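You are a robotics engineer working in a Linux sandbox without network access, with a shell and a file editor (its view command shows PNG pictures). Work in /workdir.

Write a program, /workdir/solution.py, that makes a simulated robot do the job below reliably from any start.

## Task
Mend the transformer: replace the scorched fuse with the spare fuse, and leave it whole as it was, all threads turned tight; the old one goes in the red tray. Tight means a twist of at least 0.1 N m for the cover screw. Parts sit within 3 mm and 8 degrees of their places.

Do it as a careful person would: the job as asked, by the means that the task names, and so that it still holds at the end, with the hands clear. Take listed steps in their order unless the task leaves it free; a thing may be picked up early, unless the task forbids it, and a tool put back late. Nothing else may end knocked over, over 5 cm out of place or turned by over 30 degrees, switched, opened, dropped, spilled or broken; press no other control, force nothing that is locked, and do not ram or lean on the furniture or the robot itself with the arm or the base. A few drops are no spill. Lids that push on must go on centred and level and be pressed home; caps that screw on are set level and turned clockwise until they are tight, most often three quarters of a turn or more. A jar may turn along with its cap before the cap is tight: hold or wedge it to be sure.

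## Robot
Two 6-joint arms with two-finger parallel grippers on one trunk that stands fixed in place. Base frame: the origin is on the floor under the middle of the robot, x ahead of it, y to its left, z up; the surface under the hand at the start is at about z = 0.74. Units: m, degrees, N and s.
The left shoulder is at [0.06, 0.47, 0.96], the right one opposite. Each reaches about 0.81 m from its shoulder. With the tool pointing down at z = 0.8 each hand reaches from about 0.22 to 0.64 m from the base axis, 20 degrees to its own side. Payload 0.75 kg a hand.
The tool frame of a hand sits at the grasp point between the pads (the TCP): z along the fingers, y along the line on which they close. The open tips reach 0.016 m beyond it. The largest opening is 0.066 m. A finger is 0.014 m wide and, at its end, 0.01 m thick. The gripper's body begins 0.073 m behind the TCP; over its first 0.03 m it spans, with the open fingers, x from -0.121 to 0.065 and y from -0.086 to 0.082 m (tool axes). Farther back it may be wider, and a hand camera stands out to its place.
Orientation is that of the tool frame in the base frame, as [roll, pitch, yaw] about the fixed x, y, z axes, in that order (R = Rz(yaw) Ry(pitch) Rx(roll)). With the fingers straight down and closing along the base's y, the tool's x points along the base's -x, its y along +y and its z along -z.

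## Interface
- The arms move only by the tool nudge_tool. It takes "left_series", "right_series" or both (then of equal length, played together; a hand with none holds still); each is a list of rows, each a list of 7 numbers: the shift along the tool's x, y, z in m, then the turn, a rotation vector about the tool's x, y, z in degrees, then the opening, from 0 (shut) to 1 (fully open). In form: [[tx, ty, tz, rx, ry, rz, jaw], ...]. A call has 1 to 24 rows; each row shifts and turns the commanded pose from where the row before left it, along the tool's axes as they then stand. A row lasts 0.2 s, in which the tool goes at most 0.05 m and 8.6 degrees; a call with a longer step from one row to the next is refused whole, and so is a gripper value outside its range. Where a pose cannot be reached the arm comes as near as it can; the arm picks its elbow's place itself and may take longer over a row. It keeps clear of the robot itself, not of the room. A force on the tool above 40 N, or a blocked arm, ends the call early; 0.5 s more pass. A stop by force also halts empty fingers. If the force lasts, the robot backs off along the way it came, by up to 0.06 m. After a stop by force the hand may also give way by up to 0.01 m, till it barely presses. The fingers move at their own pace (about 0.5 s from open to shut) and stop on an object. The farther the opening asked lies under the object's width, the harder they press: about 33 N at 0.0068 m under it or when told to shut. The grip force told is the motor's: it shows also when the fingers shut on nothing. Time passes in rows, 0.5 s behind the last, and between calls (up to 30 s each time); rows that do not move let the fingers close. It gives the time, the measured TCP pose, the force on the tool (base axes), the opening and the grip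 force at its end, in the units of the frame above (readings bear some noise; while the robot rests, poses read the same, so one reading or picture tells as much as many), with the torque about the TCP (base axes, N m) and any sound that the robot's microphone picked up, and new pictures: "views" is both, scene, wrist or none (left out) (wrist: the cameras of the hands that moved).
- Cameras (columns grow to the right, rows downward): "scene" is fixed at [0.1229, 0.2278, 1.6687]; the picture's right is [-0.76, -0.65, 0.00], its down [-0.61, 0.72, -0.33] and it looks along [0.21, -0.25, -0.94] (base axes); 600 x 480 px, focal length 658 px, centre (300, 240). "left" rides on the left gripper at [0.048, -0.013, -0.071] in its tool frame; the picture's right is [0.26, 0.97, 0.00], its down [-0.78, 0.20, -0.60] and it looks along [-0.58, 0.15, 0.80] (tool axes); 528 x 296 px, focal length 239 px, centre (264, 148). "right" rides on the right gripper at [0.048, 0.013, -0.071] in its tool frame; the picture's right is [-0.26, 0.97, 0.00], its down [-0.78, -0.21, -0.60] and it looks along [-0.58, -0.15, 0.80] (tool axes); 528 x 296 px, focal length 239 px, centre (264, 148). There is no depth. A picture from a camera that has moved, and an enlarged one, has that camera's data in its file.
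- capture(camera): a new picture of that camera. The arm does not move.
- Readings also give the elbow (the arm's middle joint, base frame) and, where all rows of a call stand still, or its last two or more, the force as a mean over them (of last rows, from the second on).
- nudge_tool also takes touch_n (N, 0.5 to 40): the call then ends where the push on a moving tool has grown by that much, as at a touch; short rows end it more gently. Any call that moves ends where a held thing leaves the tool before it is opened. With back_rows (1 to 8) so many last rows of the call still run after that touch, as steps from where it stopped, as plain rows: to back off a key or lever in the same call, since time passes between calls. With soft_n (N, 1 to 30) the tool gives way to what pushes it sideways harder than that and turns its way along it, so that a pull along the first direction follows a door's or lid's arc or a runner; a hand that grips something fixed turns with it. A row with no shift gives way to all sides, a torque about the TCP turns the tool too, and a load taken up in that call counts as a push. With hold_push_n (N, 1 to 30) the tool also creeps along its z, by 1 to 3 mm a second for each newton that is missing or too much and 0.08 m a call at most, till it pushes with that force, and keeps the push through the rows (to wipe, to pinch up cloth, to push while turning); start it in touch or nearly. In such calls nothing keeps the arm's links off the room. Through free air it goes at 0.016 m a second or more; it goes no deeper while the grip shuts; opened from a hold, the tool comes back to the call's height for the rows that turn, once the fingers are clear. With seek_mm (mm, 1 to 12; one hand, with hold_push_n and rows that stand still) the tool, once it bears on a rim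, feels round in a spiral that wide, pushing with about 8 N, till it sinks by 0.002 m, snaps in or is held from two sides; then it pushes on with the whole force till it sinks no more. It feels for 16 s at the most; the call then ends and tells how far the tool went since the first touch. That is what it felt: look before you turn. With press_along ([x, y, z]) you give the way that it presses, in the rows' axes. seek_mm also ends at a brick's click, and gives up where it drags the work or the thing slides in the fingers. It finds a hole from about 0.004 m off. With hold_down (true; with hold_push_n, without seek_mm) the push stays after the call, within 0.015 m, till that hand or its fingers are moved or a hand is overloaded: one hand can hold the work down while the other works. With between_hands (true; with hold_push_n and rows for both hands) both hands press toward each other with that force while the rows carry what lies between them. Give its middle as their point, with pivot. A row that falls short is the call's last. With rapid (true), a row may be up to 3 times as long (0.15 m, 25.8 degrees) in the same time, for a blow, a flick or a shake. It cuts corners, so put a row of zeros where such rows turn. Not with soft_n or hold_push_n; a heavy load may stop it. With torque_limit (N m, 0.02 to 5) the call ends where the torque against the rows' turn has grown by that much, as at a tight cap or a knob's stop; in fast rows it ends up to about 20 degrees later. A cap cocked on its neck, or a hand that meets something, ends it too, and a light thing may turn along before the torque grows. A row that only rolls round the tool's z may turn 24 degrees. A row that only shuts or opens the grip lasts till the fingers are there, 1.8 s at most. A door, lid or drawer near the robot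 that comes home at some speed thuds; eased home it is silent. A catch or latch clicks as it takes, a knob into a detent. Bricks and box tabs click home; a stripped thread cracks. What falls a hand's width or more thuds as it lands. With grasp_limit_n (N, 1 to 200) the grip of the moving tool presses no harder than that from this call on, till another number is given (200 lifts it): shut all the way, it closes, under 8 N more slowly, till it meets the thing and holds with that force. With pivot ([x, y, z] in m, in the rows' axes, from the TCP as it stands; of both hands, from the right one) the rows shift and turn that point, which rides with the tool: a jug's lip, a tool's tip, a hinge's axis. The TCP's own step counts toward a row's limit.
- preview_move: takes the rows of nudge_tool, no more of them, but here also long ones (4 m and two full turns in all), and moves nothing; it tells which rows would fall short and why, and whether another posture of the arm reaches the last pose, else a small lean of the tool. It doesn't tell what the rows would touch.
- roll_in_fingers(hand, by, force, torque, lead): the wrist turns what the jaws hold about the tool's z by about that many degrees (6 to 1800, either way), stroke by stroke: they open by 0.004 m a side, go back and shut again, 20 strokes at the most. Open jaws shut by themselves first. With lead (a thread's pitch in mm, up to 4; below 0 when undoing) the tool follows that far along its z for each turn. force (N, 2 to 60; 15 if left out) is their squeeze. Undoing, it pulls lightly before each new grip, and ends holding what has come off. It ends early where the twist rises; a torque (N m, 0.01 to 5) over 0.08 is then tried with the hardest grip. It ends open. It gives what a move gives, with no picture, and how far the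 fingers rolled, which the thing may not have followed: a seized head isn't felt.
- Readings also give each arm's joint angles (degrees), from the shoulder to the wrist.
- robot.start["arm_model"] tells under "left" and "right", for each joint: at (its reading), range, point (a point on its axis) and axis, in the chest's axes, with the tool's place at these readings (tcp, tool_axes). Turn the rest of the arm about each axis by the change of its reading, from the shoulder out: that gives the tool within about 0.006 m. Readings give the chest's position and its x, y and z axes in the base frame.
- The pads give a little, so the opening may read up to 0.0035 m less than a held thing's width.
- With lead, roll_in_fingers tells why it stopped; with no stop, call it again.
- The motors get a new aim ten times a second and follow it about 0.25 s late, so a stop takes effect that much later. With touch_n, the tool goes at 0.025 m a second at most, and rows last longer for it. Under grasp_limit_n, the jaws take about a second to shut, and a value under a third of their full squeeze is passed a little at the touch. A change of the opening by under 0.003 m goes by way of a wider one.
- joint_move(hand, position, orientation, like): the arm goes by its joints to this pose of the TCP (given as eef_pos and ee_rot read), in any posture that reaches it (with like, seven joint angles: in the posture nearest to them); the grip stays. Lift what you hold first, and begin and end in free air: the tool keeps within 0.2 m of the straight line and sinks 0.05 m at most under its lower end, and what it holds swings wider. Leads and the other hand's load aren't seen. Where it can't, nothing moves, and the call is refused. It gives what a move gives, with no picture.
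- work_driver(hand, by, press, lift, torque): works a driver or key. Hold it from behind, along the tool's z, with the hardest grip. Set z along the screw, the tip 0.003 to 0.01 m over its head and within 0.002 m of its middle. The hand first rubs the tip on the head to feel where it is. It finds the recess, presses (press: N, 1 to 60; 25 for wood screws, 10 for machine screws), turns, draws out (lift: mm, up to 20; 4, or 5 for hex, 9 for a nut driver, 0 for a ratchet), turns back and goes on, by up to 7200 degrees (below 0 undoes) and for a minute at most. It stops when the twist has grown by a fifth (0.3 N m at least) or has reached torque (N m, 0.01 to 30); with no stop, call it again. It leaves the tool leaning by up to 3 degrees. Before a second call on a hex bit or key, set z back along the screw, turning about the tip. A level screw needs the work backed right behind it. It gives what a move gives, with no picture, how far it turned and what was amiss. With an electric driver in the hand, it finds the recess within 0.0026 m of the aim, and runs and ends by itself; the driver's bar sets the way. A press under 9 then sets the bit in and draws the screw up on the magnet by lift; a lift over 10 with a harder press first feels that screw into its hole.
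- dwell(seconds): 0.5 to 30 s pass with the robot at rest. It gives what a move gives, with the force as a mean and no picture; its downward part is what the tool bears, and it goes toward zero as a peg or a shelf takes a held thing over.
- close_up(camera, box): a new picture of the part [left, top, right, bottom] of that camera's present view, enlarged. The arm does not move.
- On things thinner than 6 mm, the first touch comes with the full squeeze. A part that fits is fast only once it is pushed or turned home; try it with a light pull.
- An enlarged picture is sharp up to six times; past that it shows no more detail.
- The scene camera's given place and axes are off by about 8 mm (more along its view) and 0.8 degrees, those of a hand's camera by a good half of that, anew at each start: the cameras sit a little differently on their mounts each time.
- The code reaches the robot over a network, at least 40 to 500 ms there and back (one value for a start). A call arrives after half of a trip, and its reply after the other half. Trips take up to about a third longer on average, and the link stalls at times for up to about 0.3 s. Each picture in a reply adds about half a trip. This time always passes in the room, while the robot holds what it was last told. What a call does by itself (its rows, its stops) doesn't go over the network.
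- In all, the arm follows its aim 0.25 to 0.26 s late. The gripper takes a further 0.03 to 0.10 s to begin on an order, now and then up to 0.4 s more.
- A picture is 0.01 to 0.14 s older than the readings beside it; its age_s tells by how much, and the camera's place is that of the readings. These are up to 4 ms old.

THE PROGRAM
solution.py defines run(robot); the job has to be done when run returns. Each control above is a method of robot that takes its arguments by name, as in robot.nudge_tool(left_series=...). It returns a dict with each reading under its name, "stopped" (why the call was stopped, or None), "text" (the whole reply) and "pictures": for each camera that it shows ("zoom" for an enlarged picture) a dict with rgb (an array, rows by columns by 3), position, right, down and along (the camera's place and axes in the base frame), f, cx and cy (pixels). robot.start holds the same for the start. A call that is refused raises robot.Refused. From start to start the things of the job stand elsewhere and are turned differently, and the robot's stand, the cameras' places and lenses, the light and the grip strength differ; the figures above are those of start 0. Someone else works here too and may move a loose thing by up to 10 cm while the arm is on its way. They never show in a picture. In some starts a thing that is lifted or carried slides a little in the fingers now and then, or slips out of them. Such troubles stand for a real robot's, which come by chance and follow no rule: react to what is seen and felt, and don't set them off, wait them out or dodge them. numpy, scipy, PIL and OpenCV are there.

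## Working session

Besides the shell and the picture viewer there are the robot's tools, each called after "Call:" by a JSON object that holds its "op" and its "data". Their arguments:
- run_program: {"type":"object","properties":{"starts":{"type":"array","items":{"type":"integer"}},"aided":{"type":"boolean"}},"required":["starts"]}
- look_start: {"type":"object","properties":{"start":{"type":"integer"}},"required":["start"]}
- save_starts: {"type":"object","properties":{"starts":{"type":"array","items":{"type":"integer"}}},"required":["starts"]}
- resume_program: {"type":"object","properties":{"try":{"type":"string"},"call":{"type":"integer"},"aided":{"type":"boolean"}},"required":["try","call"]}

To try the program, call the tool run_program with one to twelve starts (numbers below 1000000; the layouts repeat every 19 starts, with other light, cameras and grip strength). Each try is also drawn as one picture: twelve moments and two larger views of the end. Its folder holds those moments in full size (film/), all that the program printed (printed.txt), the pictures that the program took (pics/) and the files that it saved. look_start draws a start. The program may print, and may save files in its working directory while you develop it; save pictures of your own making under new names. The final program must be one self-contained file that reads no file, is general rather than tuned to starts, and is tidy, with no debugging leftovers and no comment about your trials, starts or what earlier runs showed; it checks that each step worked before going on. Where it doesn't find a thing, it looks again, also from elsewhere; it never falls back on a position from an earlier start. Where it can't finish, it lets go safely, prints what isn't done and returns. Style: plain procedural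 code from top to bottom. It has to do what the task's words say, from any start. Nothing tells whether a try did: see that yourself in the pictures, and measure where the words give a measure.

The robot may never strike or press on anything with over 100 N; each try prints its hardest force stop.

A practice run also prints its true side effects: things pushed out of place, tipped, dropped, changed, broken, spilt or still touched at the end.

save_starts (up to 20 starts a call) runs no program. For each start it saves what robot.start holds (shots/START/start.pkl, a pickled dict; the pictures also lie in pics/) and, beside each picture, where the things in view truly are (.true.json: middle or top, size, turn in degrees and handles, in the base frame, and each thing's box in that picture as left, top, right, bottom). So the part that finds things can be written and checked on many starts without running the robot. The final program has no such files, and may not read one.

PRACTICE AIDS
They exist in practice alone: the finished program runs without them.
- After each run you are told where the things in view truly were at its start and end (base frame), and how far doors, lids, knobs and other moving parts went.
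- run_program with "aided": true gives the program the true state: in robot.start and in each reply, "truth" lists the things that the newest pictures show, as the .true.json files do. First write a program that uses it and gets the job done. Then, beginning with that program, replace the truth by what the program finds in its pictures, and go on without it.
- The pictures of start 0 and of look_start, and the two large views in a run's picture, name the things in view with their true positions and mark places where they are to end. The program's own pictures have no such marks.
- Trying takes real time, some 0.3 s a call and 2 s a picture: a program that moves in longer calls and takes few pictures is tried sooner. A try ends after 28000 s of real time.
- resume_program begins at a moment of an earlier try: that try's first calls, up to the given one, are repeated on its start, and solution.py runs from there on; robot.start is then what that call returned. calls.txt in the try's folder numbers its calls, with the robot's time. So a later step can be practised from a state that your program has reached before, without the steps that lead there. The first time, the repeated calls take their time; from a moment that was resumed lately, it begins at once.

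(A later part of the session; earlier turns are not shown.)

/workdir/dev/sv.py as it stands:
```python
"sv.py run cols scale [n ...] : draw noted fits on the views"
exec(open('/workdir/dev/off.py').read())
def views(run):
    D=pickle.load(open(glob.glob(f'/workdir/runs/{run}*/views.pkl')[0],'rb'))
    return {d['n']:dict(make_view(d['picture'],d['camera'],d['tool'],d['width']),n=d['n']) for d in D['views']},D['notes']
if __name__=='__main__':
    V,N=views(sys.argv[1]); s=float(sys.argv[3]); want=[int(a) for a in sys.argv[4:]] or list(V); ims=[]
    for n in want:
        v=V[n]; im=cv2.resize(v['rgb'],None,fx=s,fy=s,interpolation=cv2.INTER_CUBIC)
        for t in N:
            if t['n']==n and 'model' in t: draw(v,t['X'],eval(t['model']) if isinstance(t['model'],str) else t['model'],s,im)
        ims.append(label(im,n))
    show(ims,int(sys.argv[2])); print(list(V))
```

```bash
cd /workdir && cat src/20_models* src/80_fuse* src/90_run*; cat dev/g5.py; cat dev/main.py; cat dev/hook.py; cat mk.sh
```

```text
# ---------------------------------------------------------------- shapes of the things (mm)

WARMTH = {"brass": 2, "copper": 2, "wood": 2, "red": 3, "orange": 3, "blue": -2}
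LIGHTNESS = {"black": 0, "iron": 1, "plate": 2, "metal": 2, "white": 4}


def corners(x0, x1, y0, y1, z0, z1, r=0.0):
    (x0, x1), (y0, y1) = sorted((x0, x1)), sorted((y0, y1))
    return np.array([[x, y, z] for x in (x0 + r, x1 - r) for y in (y0 + r, y1 - r) for z in (z0 + r, z1 - r)])


def prism(r, z0, z1, sides=20):
    angles = np.arange(sides) * 2 * np.pi / sides
    return np.array([[r * np.cos(a), r * np.sin(a), z] for a in angles for z in (z0, z1)])


def solid(points, stuff, r=0.0, outlined=True):
    """The convex hull of the points, rounded off by r."""
    planes = np.unique(ConvexHull(points * MM).equations.round(7), axis=0)
    planes[:, 3] -= r * MM
    return dict(points=points * MM, planes=planes, stuff=stuff, r=r * MM, outlined=outlined)


def block(x0, x1, y0, y1, z0, z1, stuff, r=0.0, outlined=True):
    return solid(corners(x0, x1, y0, y1, z0, z1, r), stuff, r, outlined)


def rounded_plan(x, y, r, z0, z1):
    return np.vstack([prism(r, z0, z1, 12) + [sx * (x - r), sy * (y - r), 0] for sx in (1, -1) for sy in (1, -1)])


def placed(model, T, **changes):
    return [dict(part, points=at(T, part["points"]), planes=part["planes"] @ inv(T), **changes) for part in model]


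def finger_tip(width, side, length):
    return np.array([[x + dx * d, side * (width / MM / 2 + y + dy * d), 16 - d] for d in (0, length)
                     for x, dx in ((8.9, 0.206), (-0.9, -0.312)) for y, dy in ((0, 0.077), (1.45, 0.431))]) * MM


# The transformer's frame: origin in the middle of the seated cover's top, x toward the terminal block.
SEAT = shift(37.4 * MM, 0, -28 * MM)  # the fuse in its clips
COVER = [block(-65.5, 65.5, -27, 27, -55, 0, "blue", 1.5)]
HEAD = [solid(np.r_[prism(5.5, 2.2, 2.8), prism(4, 2.8, 4)], "metal")]  # of the cover screw, less its mirroring side
BASE = [block(-68, 96, -29, 29, -60, -55, "plate"),
        solid(np.r_[corners(-62.5, 62.5, -23.5, 23.5, -55, -49), corners(-60.3, 60.3, -21.3, 21.3, -49, -47)], "black"),
        solid(prism(5.7, -47, -3, 6), "brass"),
        block(-57.6, -11.2, -9, 9, -47, -8, "iron"),
        block(-53, -17, -21, 21, -45, -17, "copper", 6, outlined=False),
        block(73, 92, -22, 22, -55, -42, "white", outlined=False)]
for end in (1, -1):
    BASE += [block(37.4 + end * 10.2, 37.4 + end * 22.8, -8.1, 8.1, -47, -33, "white", 0.6),
             block(37.4 + end * 19.85, 37.4 + end * 21.75, -7.5, 7.5, -33, -26.3, "brass", 0.3),
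             block(37.4 + end * 11.8, 37.4 + end * 20.3, 5.65, 7.5, -33, -26.3, "brass", 0.3),
             block(37.4 + end * 11.8, 37.4 + end * 20.3, -5.65, -7.5, -33, -26.3, "brass", 0.3)]
FUSE = [solid(prism(r, x0, x1)[:, [2, 0, 1]], stuff)
        for r, x0, x1, stuff in ((5.0, -10.4, 10.4, "white"), (5.3, 10.4, 19, "metal"), (5.3, -19, -10.4, "metal"))]
SCORCHED = [solid(prism(5.2, -19, 19)[:, [2, 0, 1]], "black")]
BOARD = [block(-27.3, 62.7, -20, 20, -24, -12, "wood")]  # the fuse rest, from the middle of the fuse on it
TRAY = [solid(rounded_plan(55, 40, 10, -24, 0), "red")]
STAND = [block(-40, 40, -40, 40, -66, 0, "wood")]


# ---------------------------------------------------------------- the fuses

HOLDER = placed(BASE, inv(SEAT))  # the base, seen from the fuse's place in it
PITCHES = (0, 10, 20, 30)


def seat_grip(hand):
    """The tool's pose at the clips, in the base's frame."""
    return max((SEAT @ turn(z=flip) @ fuse_grip() for flip in (0, 180)),
               key=lambda G: ease(hand, S["place"]["base"] @ G, ["base", "scorched", "spare"]))


def find_base(hand):
    """Fix the pose of the open base; it shows which end of the transformer is which."""
    travel(hand, S["place"]["base"] @ shift(z=0.075) @ seat_grip(hand), OPEN)
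    view = hand_view(hand)
    fits = [(*locate(view, BASE, S["place"]["base"] @ turn(z=flip), 0.02, tilt=2), flip) for flip in (0, 180)]
    X, share, flip = max(fits, key=lambda f: f[1])
    if share < 0.45:
        survey(["base"])
        approach(hand, "base", seat_grip(hand))
    else:
        S["place"].update(base=X, cover=S["place"]["cover"] @ turn(z=flip))
    travel(hand, S["place"]["base"] @ shift(z=0.05) @ seat_grip(hand), OPEN)
    pinpoint(hand, "base", BASE, 0.008, square_up=True)
    pinpoint(hand, "base", BASE, 0.003)
    say("base", S["place"]["base"][:3, 3], heading(S["place"]["base"]), tr("base"))  #D


def close_on_fuse(hand, name, model, grip, opening):
    """Come down on the fuse, checking by eye where it lies between the fingers, and shut them."""
    travel(hand, shift(z=0.035) @ S["place"][name] @ grip, opening)
    X = pinpoint(hand, name, model, 0.015)
    settle(hand, shift(z=0.012) @ X @ grip, 1.5 * MM)
    X = pinpoint(hand, name, model, 0.004)
    for k in range(4):
        move(hand, X @ grip, step=0.012, take_up=1.0 if k == 0 else 0.6)
        X = pinpoint(hand, name, model, 0.002, close_view(hand, X[:3, 3], 0.06))
        miss = (inv(X @ grip) @ tool(hand))[:3, 3]
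        say("at fuse", miss * 1e3, st(hand))  #D
        if abs(miss[0]) < 1.5 * MM and abs(miss[1]) < 3 * MM and miss[2] > -1.5 * MM:
            break
    play(hand, [(STILL, 0.22), (STILL, SHUT)])
    if not 7 * MM < width(hand) < 11.5 * MM:
        raise Failed(f"the fingers missed the {name} fuse")
    S["load"][hand] = (name, shift(-miss[0], 0, -miss[2]) @ inv(grip) @ turn(z=0 if grip[0, 0] > 0 else 180))
    S["ground"][hand] = X[2, 3] - {"table": 5.3, "rest": 24, "clips": 32}[S["where"][name]] * MM
    S["where"][name] = "hand"
    close_view(hand, X[:3, 3], 0.06); note(held=S["load"][hand][1]); say("gripped", name, tr(name))  #D


def pull_fuse(hand, name):
    """Draw a fuse out of the clips, a little at a time, since the light base comes up with it at first."""
    find_base(hand)
    S["place"][name] = S["place"]["base"] @ SEAT
    close_on_fuse(hand, name, THINGS[name]["model"] + HOLDER, inv(SEAT) @ seat_grip(hand) @ shift(z=-MM), AJAR)
    for _ in range(6):
        rise_by(hand, 0.007)
        say("pull", st(hand))  #D
        if heard("pop"):
            break
    rise_by(hand, 0.035)
    check_grip(hand)


def take_fuse(hand, name, pitch=0):
    """Pick up a fuse from where it is."""
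    model = THINGS[name]["model"]
    if S["where"][name] == "clips":
        return pull_fuse(hand, name)
    if S["where"][name] == "rest":
        approach(hand, "rest", best_grip(hand, "rest", fuse_grip(pitch), ["spare"]))
        travel(hand, shift(z=0.05) @ S["place"]["rest"] @ best_grip(hand, "rest", fuse_grip(pitch), ["spare"]))
        pinpoint(hand, "rest", BOARD + FUSE, 0.012, square_up=True)
        model = BOARD + FUSE
    else:
        approach(hand, name, best_grip(hand, name, fuse_grip(pitch)))
    close_on_fuse(hand, name, model, best_grip(hand, name, fuse_grip(pitch), ["rest"]), 0.45)
    rise_by(hand, 0.04)
    check_grip(hand)


def lay_fuse(hand, X):
    """Lay the held fuse on the table at the pose X."""
    name, held = S["load"][hand]
    X = max((X @ turn(z=flip) for flip in (0, 180)), key=lambda Y: ease(hand, Y @ inv(held), [name]))
    X[2, 3] = S["ground"][hand] + 5.3 * MM
    travel(hand, shift(z=0.04) @ X @ inv(held), ignore=[name])
    check_grip(hand)
    settle(hand, shift(z=0.018) @ X @ inv(held), 2 * MM)
    move(hand, shift(z=0.004) @ X @ inv(held), step=0.01)
    play(hand, [(STILL, SHUT)] * 5, hold_push_n=2, press_along=list(tool(hand)[2, :3] * -1))
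    say("laid", off(X, tool(hand) @ held), st(hand))  #D
    play(hand, [(STILL, 0.2), (STILL, NARROW), (STILL, AJAR)])
    S["place"][name], S["where"][name] = X, "table"
    del S["load"][hand]
    rise_by(hand, 0.05)
    hand_view(hand); say("lies", tr(name))  #D


def drop_in_tray(hand):
    """Let the old fuse go low inside the tray; False if this hand cannot get there."""
    held = S["load"][hand][1]
    if release_pose(hand, held)[0] < 0:
        return False
    look_at_tray(hand)
    score, T = release_pose(hand, held)
    say("release", score, lean(T))  #D
    if score < 0:
        return False
    travel(hand, within_reach(hand, shift(z=0.035) @ T, 0.592), ignore=["scorched"])
    move(hand, T, step=0.012)
    say("over tray", off(T, tool(hand)), st(hand))  #D
    check_grip(hand)
    set_jaws(hand, NARROW, 3)
    S["place"]["scorched"], S["where"]["scorched"] = level(T[:2, 3], TABLE + 5.3 * MM, 0), "table"
    del S["load"][hand]
    rise_by(hand, 0.05, SHUT)
    return True


def bin_old_fuse(hand):
    """Take the old fuse to the tray, by way of the table and the other hand if it must be."""
    if S["where"]["scorched"] != "tray":
        if S["where"]["scorched"] == "table":
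            hand, pitch = fetcher("scorched")
            take_fuse(hand, "scorched", pitch)
        else:
            take_fuse(hand, "scorched")
        if not drop_in_tray(hand):
            other = HANDS[hand == "left"]
            _, spot, pitch = max(((*relay_place(hand, other, p, "scorched"), p) for p in (0, 10, 20)),
                                 key=lambda option: option[0] - 4e-4 * option[2])
            lay_fuse(hand, spot)
            hand = other
            take_fuse(hand, "scorched", pitch)
            if not drop_in_tray(hand):
                raise Failed("the tray is out of reach")
        if not tray_filled(look_at_tray(hand)) and not tray_filled_from_above():
            raise Failed("the scorched fuse is not in the tray")
    S["where"]["scorched"] = "tray"
    S["place"].pop("scorched", None)


def tray_filled_from_above():
    """Look into the tray from other sides, since its near wall hides a strip of its floor."""
    return any(recognise("tray", [view]) and tray_filled(view) for view in overview(*OVERVIEWS[0]))


def ease_at_fuse(hand, name, pitch):
    grip = best_grip(hand, name, fuse_grip(pitch), ["rest"])
    return ease(hand, S["place"][name] @ grip, [name, "rest"])


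def fetcher(name):
    """The hand and the pitch with which a fuse is easiest to pick up."""
    return max(((hand, pitch) for hand in HANDS for pitch in PITCHES),
               key=lambda way: ease_at_fuse(way[0], name, way[1]) - 6e-4 * way[1])


def bring_spare(hand):
    """If the hand cannot take the spare upright where it lies, move it to where it can."""
    if S["where"]["spare"] == "clips" or ease_at_fuse(hand, "spare", 0) > 0.005:
        return
    options = []
    for carrier in HANDS:
        for pitch in PITCHES:
            if ease_at_fuse(carrier, "spare", pitch) > 0:
                score, spot = relay_place(hand, carrier, pitch, "spare")
                options.append((min(score, ease_at_fuse(carrier, "spare", pitch)) - 6e-4 * pitch, carrier, pitch, spot))
    score, carrier, pitch, spot = max(options, key=lambda option: option[0], default=(-1, None, None, None))
    say("relay", score, carrier, pitch, spot if spot is None else spot[:2, 3])  #D
    if score < -0.03:
        raise Failed("the spare fuse is out of reach")
    take_fuse(carrier, "spare", pitch)
    lay_fuse(carrier, spot)


def press_in(hand):
    """Set one end of the fuse in its clip, slide it up to the stop, level it and press until it snaps."""
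    held = S["load"][hand][1]
    side, grip = (1 if held[0, 3] > 0 else -1), seat_grip(hand)
    middle = shift(*held[:3, 3])

    def aim(height):
        seat = S["place"]["base"] @ grip @ shift(z=11.5 * MM)
        return seat @ shift(3 * MM * side, 0, -height) @ turn(y=8 * side) @ inv(middle)

    travel(hand, aim(0.045), ignore=["spare"])
    check_grip(hand)
    pinpoint(hand, "base", BASE, 0.012)
    settle(hand, aim(0.028))
    pinpoint(hand, "base", BASE, 0.004)
    settle(hand, aim(0.011))
    pinpoint(hand, "base", BASE, 0.002)
    close_view(hand, at(tool(hand) @ held, [0, 0, 0]), 0.06); note(held=held)  #D
    say("above", off(aim(0.011), tool(hand)), st(hand), tr("spare", "base"))  #D
    slide = [(shift(-k * MM * side), SHUT) for k in range(1, 15)]
    tip_down = [(middle @ turn(y=-2 * min(k, 4) * side) @ inv(middle), SHUT) for k in range(1, 10)]
    snapped = False
    for path, force in (([(STILL, SHUT)] * 10, 8), ([(STILL, SHUT)] * 3 + slide, 2), (tip_down, 8), ([(STILL, SHUT)] * 8, 20)):
        play(hand, path, hold_push_n=force)
        snapped |= heard("snap")
        hand_view(hand); say("press", force, off(aim(0) @ middle, tool(hand) @ middle), st(hand), tr("spare", "base"))  #D
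    play(hand, [(STILL, SHUT)] * 8, hold_push_n=1)
    return snapped


def fit_spare(hand):
    bring_spare(hand)
    find_base(hand)
    take_fuse(hand, "spare")
    if not press_in(hand):
        raise Failed("the spare fuse did not snap in")
    set_jaws(hand, NARROW)
    S["place"].pop("spare")
    S["where"]["spare"] = "clips"
    del S["load"][hand]
    rise_by(hand, 0.04)
    set_jaws(hand, OPEN)
    seat = pinpoint(hand, "base", BASE, 0.01) @ SEAT
    view = close_view(hand, seat[:3, 3], 0.06)
    X, share = fit([view], FUSE + placed(HOLDER, STILL, outlined=False), seat, [2 * MM] * 3 + [0.1, 5, 5])
    say("seated", share, off(seat, X), tr("spare", "base")); note(model=FUSE, X=X)  #D
    find_base(hand)


# ---------------------------------------------------------------- the job

def begin(robot):
    start = robot.start
    S.clear()
    S.update(robot=robot, now=start, model=start["arm_model"], sounds=[], place={}, mount={}, load={}, ground={}, rise=0.0)
    S["lens"] = {hand: {key: start["pictures"][hand][key] for key in ("f", "cx", "cy")} for hand in HANDS}
    S["jaw"] = {hand: OPEN for hand in HANDS}
    S["slack"] = {hand: np.zeros(6) for hand in HANDS}
    S["zero"] = {hand: np.zeros(6) for hand in HANDS}
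    S["where"] = {"cover": "base", "scorched": "clips", "spare": "rest"}
    S["at work"] = set(HANDS)


def working_hand():
    """Of the hands that reach the transformer with ease, the one nearer to the spare."""
    reach = {hand: stretch(hand, S["place"]["cover"] @ DOWN) for hand in HANDS}
    able = [hand for hand in HANDS if reach[hand] < 0.535] or [min(HANDS, key=reach.get)]
    return min(able, key=lambda hand: stretch(hand, S["place"]["spare"] @ DOWN))


def find_things(_):
    for hand in HANDS:
        move(hand, within_reach(hand, raised(tool(hand), 1.05)))
    survey(["cover", "tray", "rest", "stand"])
    S["hand"] = working_hand()
    say("hand", S["hand"])  #D


def regroup():
    """After a mishap: put down what is still held, lift the hands clear and find out where a lost thing went."""
    for hand in sorted(S["at work"]):
        name, held = S["load"].get(hand, (None, None))
        if name and gripping(hand):
            rise_by(hand, 0.04)
            if name == "cover":
                park_cover(hand)
            else:
                lay_fuse(hand, relay_place(hand, hand, 0, name)[1])
        else:
            if name:
                X = tool(hand) @ held
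                S["place"][name], S["where"][name] = level(X[:2, 3], THINGS[name]["z"], heading(X)), "table"
                del S["load"][hand]
            set_jaws(hand, max(S["jaw"][hand], AJAR))
            rise_by(hand, 0.05)


def attempt(step):
    """Try a step a few times; True once it has passed its checks."""
    for count in range(4):
        try:
            if count:
                regroup()
            step(S.get("hand"))
            return True
        except (Failed, S["robot"].Refused) as trouble:
            print(f"{step.__name__}: {trouble}")
            say("TROUBLE", step.__name__, trouble, tr("cover", "base", "screw", "spare", "scorched", "tray"))  #D
    return False


def withdraw():
    try:
        regroup()
        for hand in HANDS:
            stand_by(hand)
    except (Failed, S["robot"].Refused) as trouble:
        print(f"withdraw: {trouble}")


STEPS = [(find_things, "find the things"),
         (loosen_screw, "undo the cover screw"),
         (open_transformer, "take the cover off"),
         (bin_old_fuse, "put the scorched fuse in the tray"),
         (fit_spare, "fit the spare fuse"),
         (close_transformer, "put the cover back"),
         (tighten_screw, "tighten the cover screw")]


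def run(robot):
    begin(robot)
    for i, (step, _) in enumerate(STEPS):
        mark(step.__name__)  #D
        if not attempt(step):
            print("Not done: " + "; ".join(words for _, words in STEPS[i:]))
            break
    withdraw()
@spied
def run(robot):
    begin(robot); find_things(None); hand=S['hand']; attempt(loosen_screw)
    rng=np.random.default_rng(int(S['now']['clock']*10))
    grip_cover(hand); held=cover_in_hand(hand); X=tool(hand)@held; X=level(X[:2,3],X[2,3],heading(X))
    for k in range(26):
        o=rng.uniform(-2.2,2.2,2)*MM; Y=X@shift(*o)
        move(hand,Y@shift(z=0.016)@inv(held),step=0.003)
        for _ in range(3):
            creep(hand,Y@shift(z=0.0115)@inv(held),step=0.001)
            if norm(off(Y,tool(hand)@held)[:2])<0.6: break
        e0=off(X,tool(hand)@held)[:3]; h=cover_in_hand(hand); S['load'][hand]=('cover',held)
        a=close_view(hand,at(tool(hand)@held,[0,0,0.004]),0.024)['n']
        creep(hand,Y@shift(z=0.0062)@inv(held),step=0.001)
        b=close_view(hand,at(tool(hand)@held,[0,0,0.004]),0.024)['n']; t=DEV['truth']
        note(peck=(a,b),held=held,h=h,e0=e0,e1=off(X,tool(hand)@held),screw=t['cover screw'],cover=t['blue transformer cover'],base=t['transformer base'])
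    rise_by(hand,0.06); park_cover(hand)
_run=run
@spied
def run(robot):
    import traceback
    try: _run(robot)
    except Exception as e:
        say('EXC',' < '.join(f'{f.name}:{f.lineno}' for f in traceback.extract_tb(e.__traceback__)[::-1]),repr(e)); print('EXC',repr(e))
import pickle, time
np.set_printoptions(precision=2,suppress=True,linewidth=200)
K=np.array([1e3,1e3,1e3,57.3,57.3,57.3])
DEV=dict(n=0,truth={},views=[],n0=0)
class Spy:
    def __init__(s,r):
        s.r=r; s.start=r.start; s.Refused=r.Refused; s.see(r.start)
    def see(s,x):
        for t in x.get('truth',[]):
            if 'centre' in t: DEV['truth'][t['name']]=dict(t,n=DEV['n'])
    def __getattr__(s,k):
        f=getattr(s.r,k)
        def g(**kw):
            x=f(**kw)
            if k!='preview_move': DEV['n']+=1
            s.see(x); return x
        return g
_make_view=make_view
def make_view(picture,camera,tool=None,width=0.0):
    v=_make_view(picture,camera,tool,width); v['n']=DEV['n']+DEV['n0']
    if tool is not None or picture['rgb'].shape[0]==480: DEV['views'].append(dict(n=v['n'],picture={k:picture[k] for k in('rgb','f','cx','cy')},camera=camera,tool=tool,width=width))
    return v
def say(*a):
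    with open('out.txt','a') as f: print(DEV['n']+DEV['n0'],f"t{S['now']['clock']:.0f}" if 'now' in S else '',*[round(x,3) if isinstance(x,float) else x for x in a],file=f)
def note(**kw): DEV.setdefault('notes',[]).append(dict(n=DEV['n']+DEV['n0'],**kw))
def tr(*names):
    return ' '.join(f"[{n} {t['centre']} y{t['yaw']:.0f} t{t['tilt']}{'' if t['n']>=DEV['n']-1 else ' old'}]" for n in names for k,t in DEV['truth'].items() if k.endswith(n) or k.startswith(n+' fuse'))
def st(h): return f"F={reading(h,'force')} Tz={reading(h,'ft_torque')[2]} w={width(h)*1e3:.1f} {' '.join(S.get('sounds',[]))}"
def off(A,B): return (untwist(inv(A)@B)*K).round(1)
def mark(name,**kw):
    pickle.dump(dict(S={k:v for k,v in S.items() if k not in('robot','now')},n=DEV['n']+DEV['n0'],**kw),open(f'state_{name}.pkl','wb')); say('MARK',name)
def resume(robot,run,name):
    D=pickle.load(open(f'/workdir/runs/{run}/state_{name}.pkl','rb')); S.update(D['S']); S['robot']=robot; S['now']=robot.start; DEV['n0']=D['n']; return D
def dump(): pickle.dump(dict(views=DEV['views'],notes=DEV.get('notes',[])),open('views.pkl','wb'))
def spied(f):
    def g(robot):
        try: f(Spy(robot))
        finally: dump()
    return g
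#!/bin/bash
cd /workdir; cat src/[1-9]*.py dev/hook.py "$@" > solution.py; python3 -m pyflakes solution.py 2>/dev/null | grep -v -e redefinition -e 'imported but' | head; python3 -c "import ast;ast.parse(open('/workdir/solution.py').read())"
```

```bash
cd /workdir && cat tmp/t6.py; ls runs | tail -8; python3 tmp/t6.py 2>&1 | head -60
```

```text
exec(open('/workdir/dev/sv.py').read().split("if __name__")[0])
def head(v,C):
    g=np.arange(-4,5,2)*MM
    X,s=max((fit([v],HEAD,C@shift(x,y,0.001),[3*MM,3*MM,3*MM,8,8,.1],(5,3,2,2),head_edges) for x in g for y in g if np.hypot(x,y)<.0045),key=lambda f:f[1])
    return X,s
ims=[]
for run in sys.argv[1:]:
    V,N=views(run)
    for t in [t for t in N if 'peck' in t]:
        a,b=(V[n] for n in t['peck']); P=[]
        for v in (a,b):
            C=v['tool']@t['held']; X,s=head(v,C); eye=at(inv(C),v['camera'][:3,3]); p=at(inv(C)@X,[0,0,.003]); 
            P.append(np.r_[(eye+(p-eye)*(.003-eye[2])/(p-eye)[2])[:2]*1e3,p[2]*1e3-3,s])
        sg=np.sign(eye[0])
        print(t['peck'][1],t['e0'][:2],t['e1'][:3],'d',(P[1]-P[0])[:3].round(1),'t%.0f'%t['screw']['tilt'],'dz%.0f'%((t['screw']['centre'][2]-t['cover']['centre'][2])*1e3-24),'b',int(t['base']['centre'][0]*1e3),int(t['base']['centre'][1]*1e3))
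        if len(ims)<12: ims.append(label(cv2.resize(b['rgb'][:,116:412],(200,200)),b['n']))
    print('camera side',sg)
show(ims,6)
032_start19
032_start4
033_start19
033_start4
034_start19
034_start2
035_start19
035_start2
Traceback (most recent call last):
  File "/workdir/tmp/t6.py", line 18, in <module>
    show(ims,6)
    ~~~~^^^^^^^
  File "<string>", line 38, in show
ValueError: max() iterable argument is empty
```

```bash
cd /workdir && cat src/10_geom* src/30_vision* src/40_detect*
```

```text
"""Replace the transformer's scorched fuse with the spare one and close it again."""
import cv2
import numpy as np
from scipy.spatial import ConvexHull
from scipy.spatial.transform import Rotation

TABLE = 0.74
MM = 0.001
HANDS = ("left", "right")
FUSES = ("spare", "scorched")
S = {}  # the robot, its newest readings and what is known of the table

inv = np.linalg.inv
norm = np.linalg.norm


class Failed(Exception):
    """A step could not be completed."""


# ---------------------------------------------------------------- poses (4 x 4 matrices)

def rot(vector):
    return Rotation.from_rotvec(vector).as_matrix()


def rotvec(R):
    return Rotation.from_matrix(R).as_rotvec()


def frame(R=None, p=(0, 0, 0)):
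    T = np.eye(4)
    T[:3, 3] = p
    if R is not None:
        T[:3, :3] = R
    return T


def shift(x=0.0, y=0.0, z=0.0):
    return frame(p=(x, y, z))


def turn(x=0.0, y=0.0, z=0.0):
    """A turn given as a rotation vector in degrees."""
    return frame(rot(np.radians([x, y, z])))


def twist(x):
    return frame(rot(x[3:]), x[:3])


def untwist(T):
    return np.r_[T[:3, 3], rotvec(T[:3, :3])]


def at(T, points):
    return np.asarray(points) @ T[:3, :3].T + T[:3, 3]


def unit(v):
    return v / np.maximum(norm(v, axis=-1, keepdims=True), 1e-12)


def wrap(degrees):
    return (degrees + 180) % 360 - 180


def heading(T):
    return np.degrees(np.arctan2(T[1, 0], T[0, 0]))


def lean(T):
    return np.degrees(np.arccos(min(1.0, abs(T[2, 2]))))


def level(xy, z, yaw):
    return shift(xy[0], xy[1], z) @ turn(z=yaw)


DOWN = turn(x=180)  # fingers down, the tool's x along the frame's x


# ---------------------------------------------------------------- pictures

def nominal_mount(hand):
    side = 1 if hand == "right" else -1
    right, along = np.array([-0.2560 * side, 0.9667, 0]), np.array([-0.5762, -0.1526 * side, 0.8029])
    axes = Rotation.from_matrix(np.c_[right, np.cross(along, right), along]).as_matrix()
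    return frame(axes, (0.048, 0.013 * side, -0.071))


def pixels(view, points):
    """Where points given in the camera's frame lie in the picture."""
    return points[..., :2] / np.maximum(points[..., 2:], 0.004) * view["f"] + [view["cx"] - 0.5, view["cy"] - 0.5]


def project(view, points):
    return pixels(view, at(inv(view["camera"]), points))


def ground(view, uv, z):
    """Where the ray through a pixel meets the height z."""
    ray = view["camera"][:3, :3] @ [(uv[0] + 0.5 - view["cx"]) / view["f"], (uv[1] + 0.5 - view["cy"]) / view["f"], 1]
    eye = view["camera"][:3, 3]
    return eye + ray * (z - eye[2]) / min(ray[2], -1e-3)


def sample(image, uv):
    grid = np.asarray(uv, np.float32).reshape(-1, uv.shape[-2], 2)
    values = cv2.remap(image, grid[..., 0], grid[..., 1], cv2.INTER_LINEAR, borderMode=cv2.BORDER_REPLICATE)
    return values.reshape(uv.shape[:-1] + image.shape[2:])


def fill_hull(mask, uv):
    cv2.fillConvexPoly(mask, cv2.convexHull(np.round(uv).clip(-1e4, 1e4).astype(np.int32)), 1)


def make_view(picture, camera, tool=None, width=0.0):
    """A picture with its colours scaled so that the table is a grey of 1, and with the fingers masked."""
    view = dict(rgb=picture["rgb"], f=picture["f"], cx=picture["cx"], cy=picture["cy"], camera=camera, tool=tool)
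    rgb = cv2.GaussianBlur(picture["rgb"].astype(np.float32), (0, 0), 0.8)
    few = rgb[::4, ::4].reshape(-1, 3)
    total = few.sum(1).clip(1)
    greyish = (abs(few[:, 0] - few[:, 2]) < 0.11 * total) & (total > 150) & (total < 690)
    colour = rgb / (np.median(few[greyish], 0) if greyish.sum() > 200 else np.float32(110))
    view["colour"] = colour
    view["traits"] = np.dstack([0.7 * colour[..., 0] + 0.3 * colour[..., 1] - colour[..., 2], 0.6 * colour.mean(2)])
    hidden = np.zeros(rgb.shape[:2], np.uint8)
    if tool is not None:
        for side in (1, -1):
            fill_hull(hidden, project(view, at(tool, finger_tip(width, side, 62))))
    view["hidden"] = cv2.dilate(hidden, np.ones((7, 7), np.uint8))
    return view


def in_sight(view, uv):
    rows, columns = view["hidden"].shape
    seen = (uv[:, 0] > 3) & (uv[:, 0] < columns - 4) & (uv[:, 1] > 3) & (uv[:, 1] < rows - 4)
    seen[seen] = view["hidden"][uv[seen, 1].astype(int), uv[seen, 0].astype(int)] == 0
    return seen


def outward(normals, points):
    """Picture normals at points of the camera's frame, as directions square to the line of sight."""
    return np.c_[normals, -(normals * points[:, :2]).sum(1) / points[:, 2]]


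def silhouette(view, T, part, spacing):
    """Points on the outline of one part, which T takes to the camera's frame, and their picture normals."""
    V = part["points"]
    C = at(T, V)
    uv = pixels(view, C)
    hull = cv2.convexHull(uv.astype(np.float32), returnPoints=False).ravel()
    a, b = hull, np.roll(hull, -1)
    length = norm(uv[b] - uv[a], axis=1)
    count = np.minimum(length / spacing + 0.7, 60).astype(int) * (np.minimum(C[a, 2], C[b, 2]) > 0.005)
    count *= np.minimum(a, b) < part.get("free_corners", len(V))
    edge = np.repeat(np.arange(len(a)), count)
    along = (np.arange(len(edge)) - (np.cumsum(count) - count)[edge] + 0.5) / count[edge]
    points = V[a][edge] + along[:, None] * (V[b] - V[a])[edge]
    normals = unit(uv[b] - uv[a])[edge][:, ::-1] * [1, -1]
    return points + part["r"] * unit(outward(normals, at(T, points))) @ T[:3, :3], normals


def first_hit(model, eye, rays):
    """Which part each ray meets first; -1 for none."""
    nearest, index = np.full(len(rays), np.inf), np.full(len(rays), -1)
    for i, part in enumerate(model):
        slope = rays @ part["planes"][:, :3].T
        t = -(part["planes"][:, :3] @ eye + part["planes"][:, 3]) / np.where(abs(slope) < 1e-12, 1e-12, slope)
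        enter, leave = np.where(slope < 0, t, 0).max(1), np.where(slope >= 0, t, np.inf).min(1)
        hit = (enter < leave) & (enter < nearest)
        nearest[hit], index[hit] = enter[hit], i
    return index


def contours(view, X, model, spacing=3.0, everywhere=False):
    """The edges that the model shows at the pose X: points, picture normals and the change of warmth
    and lightness to be expected across them (zeros where any change will do)."""
    T = inv(view["camera"]) @ X
    outlines = [(i, *silhouette(view, T, part, spacing)) for i, part in enumerate(model) if part["outlined"]]
    owner = np.concatenate([np.full(len(points), i) for i, points, _ in outlines])
    points, normals = np.vstack([o[1] for o in outlines]), np.vstack([o[2] for o in outlines])
    C = at(T, points)
    side, eye = unit(outward(normals, C)), inv(T)[:3, 3]
    inner = first_hit(model, eye, (C - 0.3 * MM * side) @ T[:3, :3])
    outer = first_hit(model, eye, (C + 0.8 * MM * side) @ T[:3, :3])
    warm = np.array([WARMTH.get(part["stuff"], 0) for part in model] + [0])
    light = np.array([LIGHTNESS.get(part["stuff"], 2) for part in model] + [2])
    warmer, lighter = np.sign(warm[inner] - warm[outer]), np.sign(light[inner] - light[outer])
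    expected = np.c_[warmer, lighter * (warmer == 0)]
    keep = (inner == owner) & (expected.any(1) | (outer < 0))
    if not everywhere:
        keep &= in_sight(view, pixels(view, C))
    return points[keep], normals[keep], expected[keep]


def contrast(inside, outside, expected, light=None):
    change = (inside - outside) / (((inside + outside)[..., 1:] / 2 if light is None else light) + 0.3)
    return np.where(expected.any(-1), (change * expected).sum(-1), norm(change, axis=-1))


def find_edges(view, uv, normals, expected, reach):
    """The offset along each normal to the best edge within reach (px), and its strength."""
    t = np.arange(-np.ceil(reach) - 1, np.ceil(reach) + 1.01, 0.5)
    values = sample(view["traits"], uv[:, None] + normals[:, None] * t[:, None])
    g, t = contrast(values[:, :-4], values[:, 4:], expected[:, None], values[..., 1:].mean(1, keepdims=True)), t[2:-2]
    i, k = np.arange(len(uv)), np.argmax(g * (1 - 0.5 * (t / reach) ** 2), 1).clip(1, len(t) - 2)
    for _ in range(2):
        k = (k + (g[i, k + 1] > g[i, k]) - (g[i, k - 1] > g[i, k]).astype(int)).clip(1, len(t) - 2)
    a, b, c = g[i, k - 1], g[i, k], g[i, k + 1]
    offset = t[k] + 0.5 * np.clip(0.5 * (a - c) / np.minimum(a - 2 * b + c, -1e-9), -1, 1)
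    return offset, b * (b >= np.maximum(a, c))


def fit(views, model, guess, spread, reaches=(8, 5, 3, 2, 2), edges=contours):
    """Move the model from the guess until its edges lie on those of the views.

    spread: how far the guess may be off (m and degrees, along and about the model's axes).
    Returns the pose and the share of the model's edges that were found."""
    prior = np.diag(1 / np.r_[spread[:3], np.radians(spread[3:])] ** 2)
    X, found, total = guess, 0, 0
    for reach in reaches:
        matches, total = [], 0
        for view in views:
            points, normals, expected = edges(view, X, model)
            total += len(points)
            if len(points):
                zoom = max(1, view["f"] / 240) ** (0.8 if reach > 3 else 0.4) if view["tool"] is not None else 1
                uv = project(view, at(X, points))
                offset, strength = find_edges(view, uv, normals, expected, reach * zoom)
                k = strength > 0.03
                uv = uv + offset[:, None] * normals
                matches.append((view, points[k], normals[k], uv[k], zoom, np.minimum(strength[k] / 0.12, 1)))
        for _ in range(4):
            A, b, found = prior.copy(), -prior @ untwist(inv(guess) @ X), 0
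            for view, points, normals, uv, zoom, weight in matches:
                T = inv(view["camera"]) @ X
                C = at(T, points)
                miss = ((uv - pixels(view, C)) * normals).sum(1) / zoom
                slope = (outward(normals, C) * view["f"] / zoom / C[:, 2:]) @ T[:3, :3]
                J = np.c_[slope, np.cross(points, slope)]
                w = weight / (1 + (miss / (0.3 * reach)) ** 2) ** 2 * min(1, 3 / reach)
                A += J.T @ (J * w[:, None])
                b += J.T @ (w * miss)
                found += (abs(miss) < 0.9).sum()
            X = X @ twist(np.linalg.solve(A, b))
    return X, found / max(total, 20)


def search(view, model, guess, radius, yaws=(0,), scales=(1,)):
    """Try the model at the given turns all around the guess; returns the best pose and its score."""
    centre = np.vstack([part["points"] for part in model]).mean(0)
    C = at(inv(view["camera"]) @ guess, centre)
    if C[2] < 0.02:
        return guess, 0.0
    span = radius * view["f"] / C[2]
    step = max(1.5, span / 14)
    grid = np.arange(-span, span + 0.1, step)
    offsets = np.array([(u, v) for u in grid for v in grid if np.hypot(u, v) <= span + 0.1])
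    traits = cv2.GaussianBlur(view["traits"], (0, 0), 0.4 * step)
    visible = cv2.copyMakeBorder(1 - view["hidden"][1:-1, 1:-1], 1, 1, 1, 1, cv2.BORDER_CONSTANT).astype(np.float32)
    size = np.ptp(project(view, at(guess, np.vstack([part["points"] for part in model]))), axis=0).max()
    eye, best = view["camera"][:3, 3], (0.0, guess, offsets[0] * 0)
    for yaw in yaws:
        for scale in scales:
            X = guess @ shift(*centre) @ turn(z=yaw) @ shift(*-centre)
            X = shift(*(at(X, centre) - eye) * (1 / scale - 1)) @ X
            points, normals, expected = contours(view, X, model, max(2.0, size / 30), everywhere=True)
            if len(points) < 6:
                continue
            uv = project(view, at(X, points)) + offsets[:, None]
            g = contrast(sample(traits, uv - step * normals), sample(traits, uv + step * normals), expected)
            g = np.clip(g / 0.2, -0.5, 1) * np.where(expected.any(1), 1, 0.4)
            score = (g * sample(visible, uv)).mean(1)
            if score.max() > best[0]:
                best = (score.max(), X, offsets[score.argmax()])
    score, X, offset = best
    middle = at(X, centre)
    return shift(*ground(view, project(view, middle) + offset, middle[2]) - middle) @ X, score


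def finger_edges(view, X, model):
    T = inv(view["camera"]) @ X
    points, normals = (np.vstack(a) for a in zip(*[silhouette(view, T, part, 3.0) for part in model]))
    return points, normals, np.tile([0, -1], (len(points), 1))


def calibrate(pictures, hand, width):
    """The hand camera's place on the gripper, from where the fingertips show in its pictures."""
    mount = nominal_mount(hand)
    view = make_view(dict(pictures[0], rgb=np.mean([p["rgb"] for p in pictures], 0)), mount)
    tips = [dict(points=finger_tip(width, side, 22), r=0.0, free_corners=4) for side in (1, -1)]
    points, normals, expected = finger_edges(view, np.eye(4), tips)
    uv = project(view, points)
    offsets = np.array([(u, v) for u in range(-28, 29, 2) for v in range(-28, 29, 2)])
    C, fits = at(inv(mount), points).mean(0), []
    for scale in (0.88, 0.92, 0.96, 1, 1.04, 1.08, 1.12):
        moved = (uv - uv.mean(0)) * scale + uv.mean(0) + offsets[:, None]
        g = contrast(sample(view["traits"], moved - 2 * normals), sample(view["traits"], moved + 2 * normals), expected)
        du, dv = offsets[np.minimum(g, 0.2).mean(1).argmax()]
        guess = shift(*mount[:3, :3] @ ((C + np.array([du, dv, 0]) * C[2] / view["f"]) / scale - C))
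        fits.append(fit([view], tips, guess, [6 * MM] * 3 + [0.3] * 3, (5, 4, 3, 2, 2), finger_edges))
    X, share = max(fits, key=lambda f: f[1])
    return inv(X) @ mount, share


# ---------------------------------------------------------------- finding things by colour and shape

# z: height of the model's origin; area: what shows in its colour from above (m^2); period: of its symmetry (degrees)
THINGS = {"cover": dict(model=COVER, colour="blue", z=TABLE + 60 * MM, area=0.0071, period=180),
          "tray": dict(model=TRAY, colour="red", z=TABLE + 24 * MM, area=0.0088, period=180),
          "rest": dict(model=BOARD + FUSE, colour="wood", z=TABLE + 24 * MM, area=0.0032, period=360),
          "stand": dict(model=STAND, colour="wood", z=TABLE + 66 * MM, area=0.0064, period=90),
          "base": dict(model=BASE, colour="dark", z=TABLE + 60 * MM, area=0.005, period=360),
          "spare": dict(model=FUSE, colour="light fleck", z=TABLE + 5.3 * MM, area=0.00025, period=180),
          "scorched": dict(model=SCORCHED, colour="dark fleck", z=TABLE + 5.3 * MM, area=0.0004, period=180)}


def colour_mask(view, name):
    c = view["colour"]
    total = c.sum(2) + 0.15
    r, g, b = (c[..., i] / total for i in range(3))
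    if name == "dark":
        return (total < 1.9) & (b - r < 0.04)
    if name == "light fleck":
        return (total > 1.25 * cv2.medianBlur((25 * total).clip(0, 255).astype(np.uint8), 51) / 25) & (abs(r - b) < 0.06)
    if name == "dark fleck":
        return total < 0.68 * cv2.medianBlur((25 * total).clip(0, 255).astype(np.uint8), 51) / 25
    if name == "blue":
        return b - r > 0.075
    if name == "red":
        return (r - g > 0.14) & (g - b < 0.09)
    return (r - b > 0.085) & (r - g < 0.16) & (g - b > 0.035)


def on_table(point):
    return 0.1 < point[0] < 0.75 and abs(point[1]) < 0.7


def shape_mask(view, X, parts):
    mask = np.zeros_like(view["hidden"])
    for part in parts:
        fill_hull(mask, project(view, at(X, part["points"])))
    return mask


def colour_match(view, X, model, mask, fill):
    """How well the colour fills the thing's outline and stops there, from 0 to 1."""
    shape = shape_mask(view, X, model[:1])
    free = (view["hidden"] == 0) & (shape_mask(view, X, model[1:]) == 0)
    inside = (shape > 0) & free
    ring = (cv2.dilate(shape, np.ones((13, 13), np.uint8)) > cv2.dilate(shape, np.ones((7, 7), np.uint8))) & free
    if inside.sum() < 30 or ring.sum() < 30:
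        return 0.0
    return min(1.0, mask[inside].mean() / fill) * max(0.0, 1 - 2 * mask[ring].mean())


def sightings(view, name):
    """Every place where the view may show the thing, as (score, pose)."""
    thing = THINGS[name]
    model, mask = thing["model"], colour_mask(view, thing["colour"])
    middle = model[0]["points"].mean(0)
    count, _, stats, centres = cv2.connectedComponentsWithStats(
        cv2.morphologyEx(mask.astype(np.uint8), cv2.MORPH_OPEN, np.ones((3, 3), np.uint8)))
    found = []
    for i in range(1, count):
        spot = ground(view, centres[i], thing["z"] + middle[2])
        C = at(inv(view["camera"]), spot)
        size = stats[i, cv2.CC_STAT_AREA] * (C[2] / view["f"]) ** 2 / thing["area"]
        if not on_table(spot) or not 0.2 < size < 3.5:
            continue
        X, _ = search(view, model, shift(*spot - middle), 0.03, range(0, thing["period"], 12))
        X, share = fit([view], model, X, [0.02, 0.02, 0.008, 2, 2, 15], (6, 4, 3, 2))
        if name == "rest":  # the white fuse tells one end from the other
            X = max((X, X @ shift(x=2 * middle[0]) @ turn(z=180)),
                    key=lambda Y: sample(view["colour"], project(view, at(Y, FUSE[0]["points"] / 2)))[:, 2].mean())
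            X, share = fit([view], model, X, [0.005, 0.005, 0.005, 2, 2, 5], (3, 2))
        seen = len(contours(view, X, model)[0]) / max(1, len(contours(view, X, model, everywhere=True)[0]))
        if name == "spare":  # round and shiny, it is light on one side only
            found.append((np.sqrt(share * seen) * colour_match(view, X, model, mask, 0.6), X))
        else:
            found.append((share * np.sqrt(seen) * colour_match(view, X, model, mask, 1.0), X))
    return found
```

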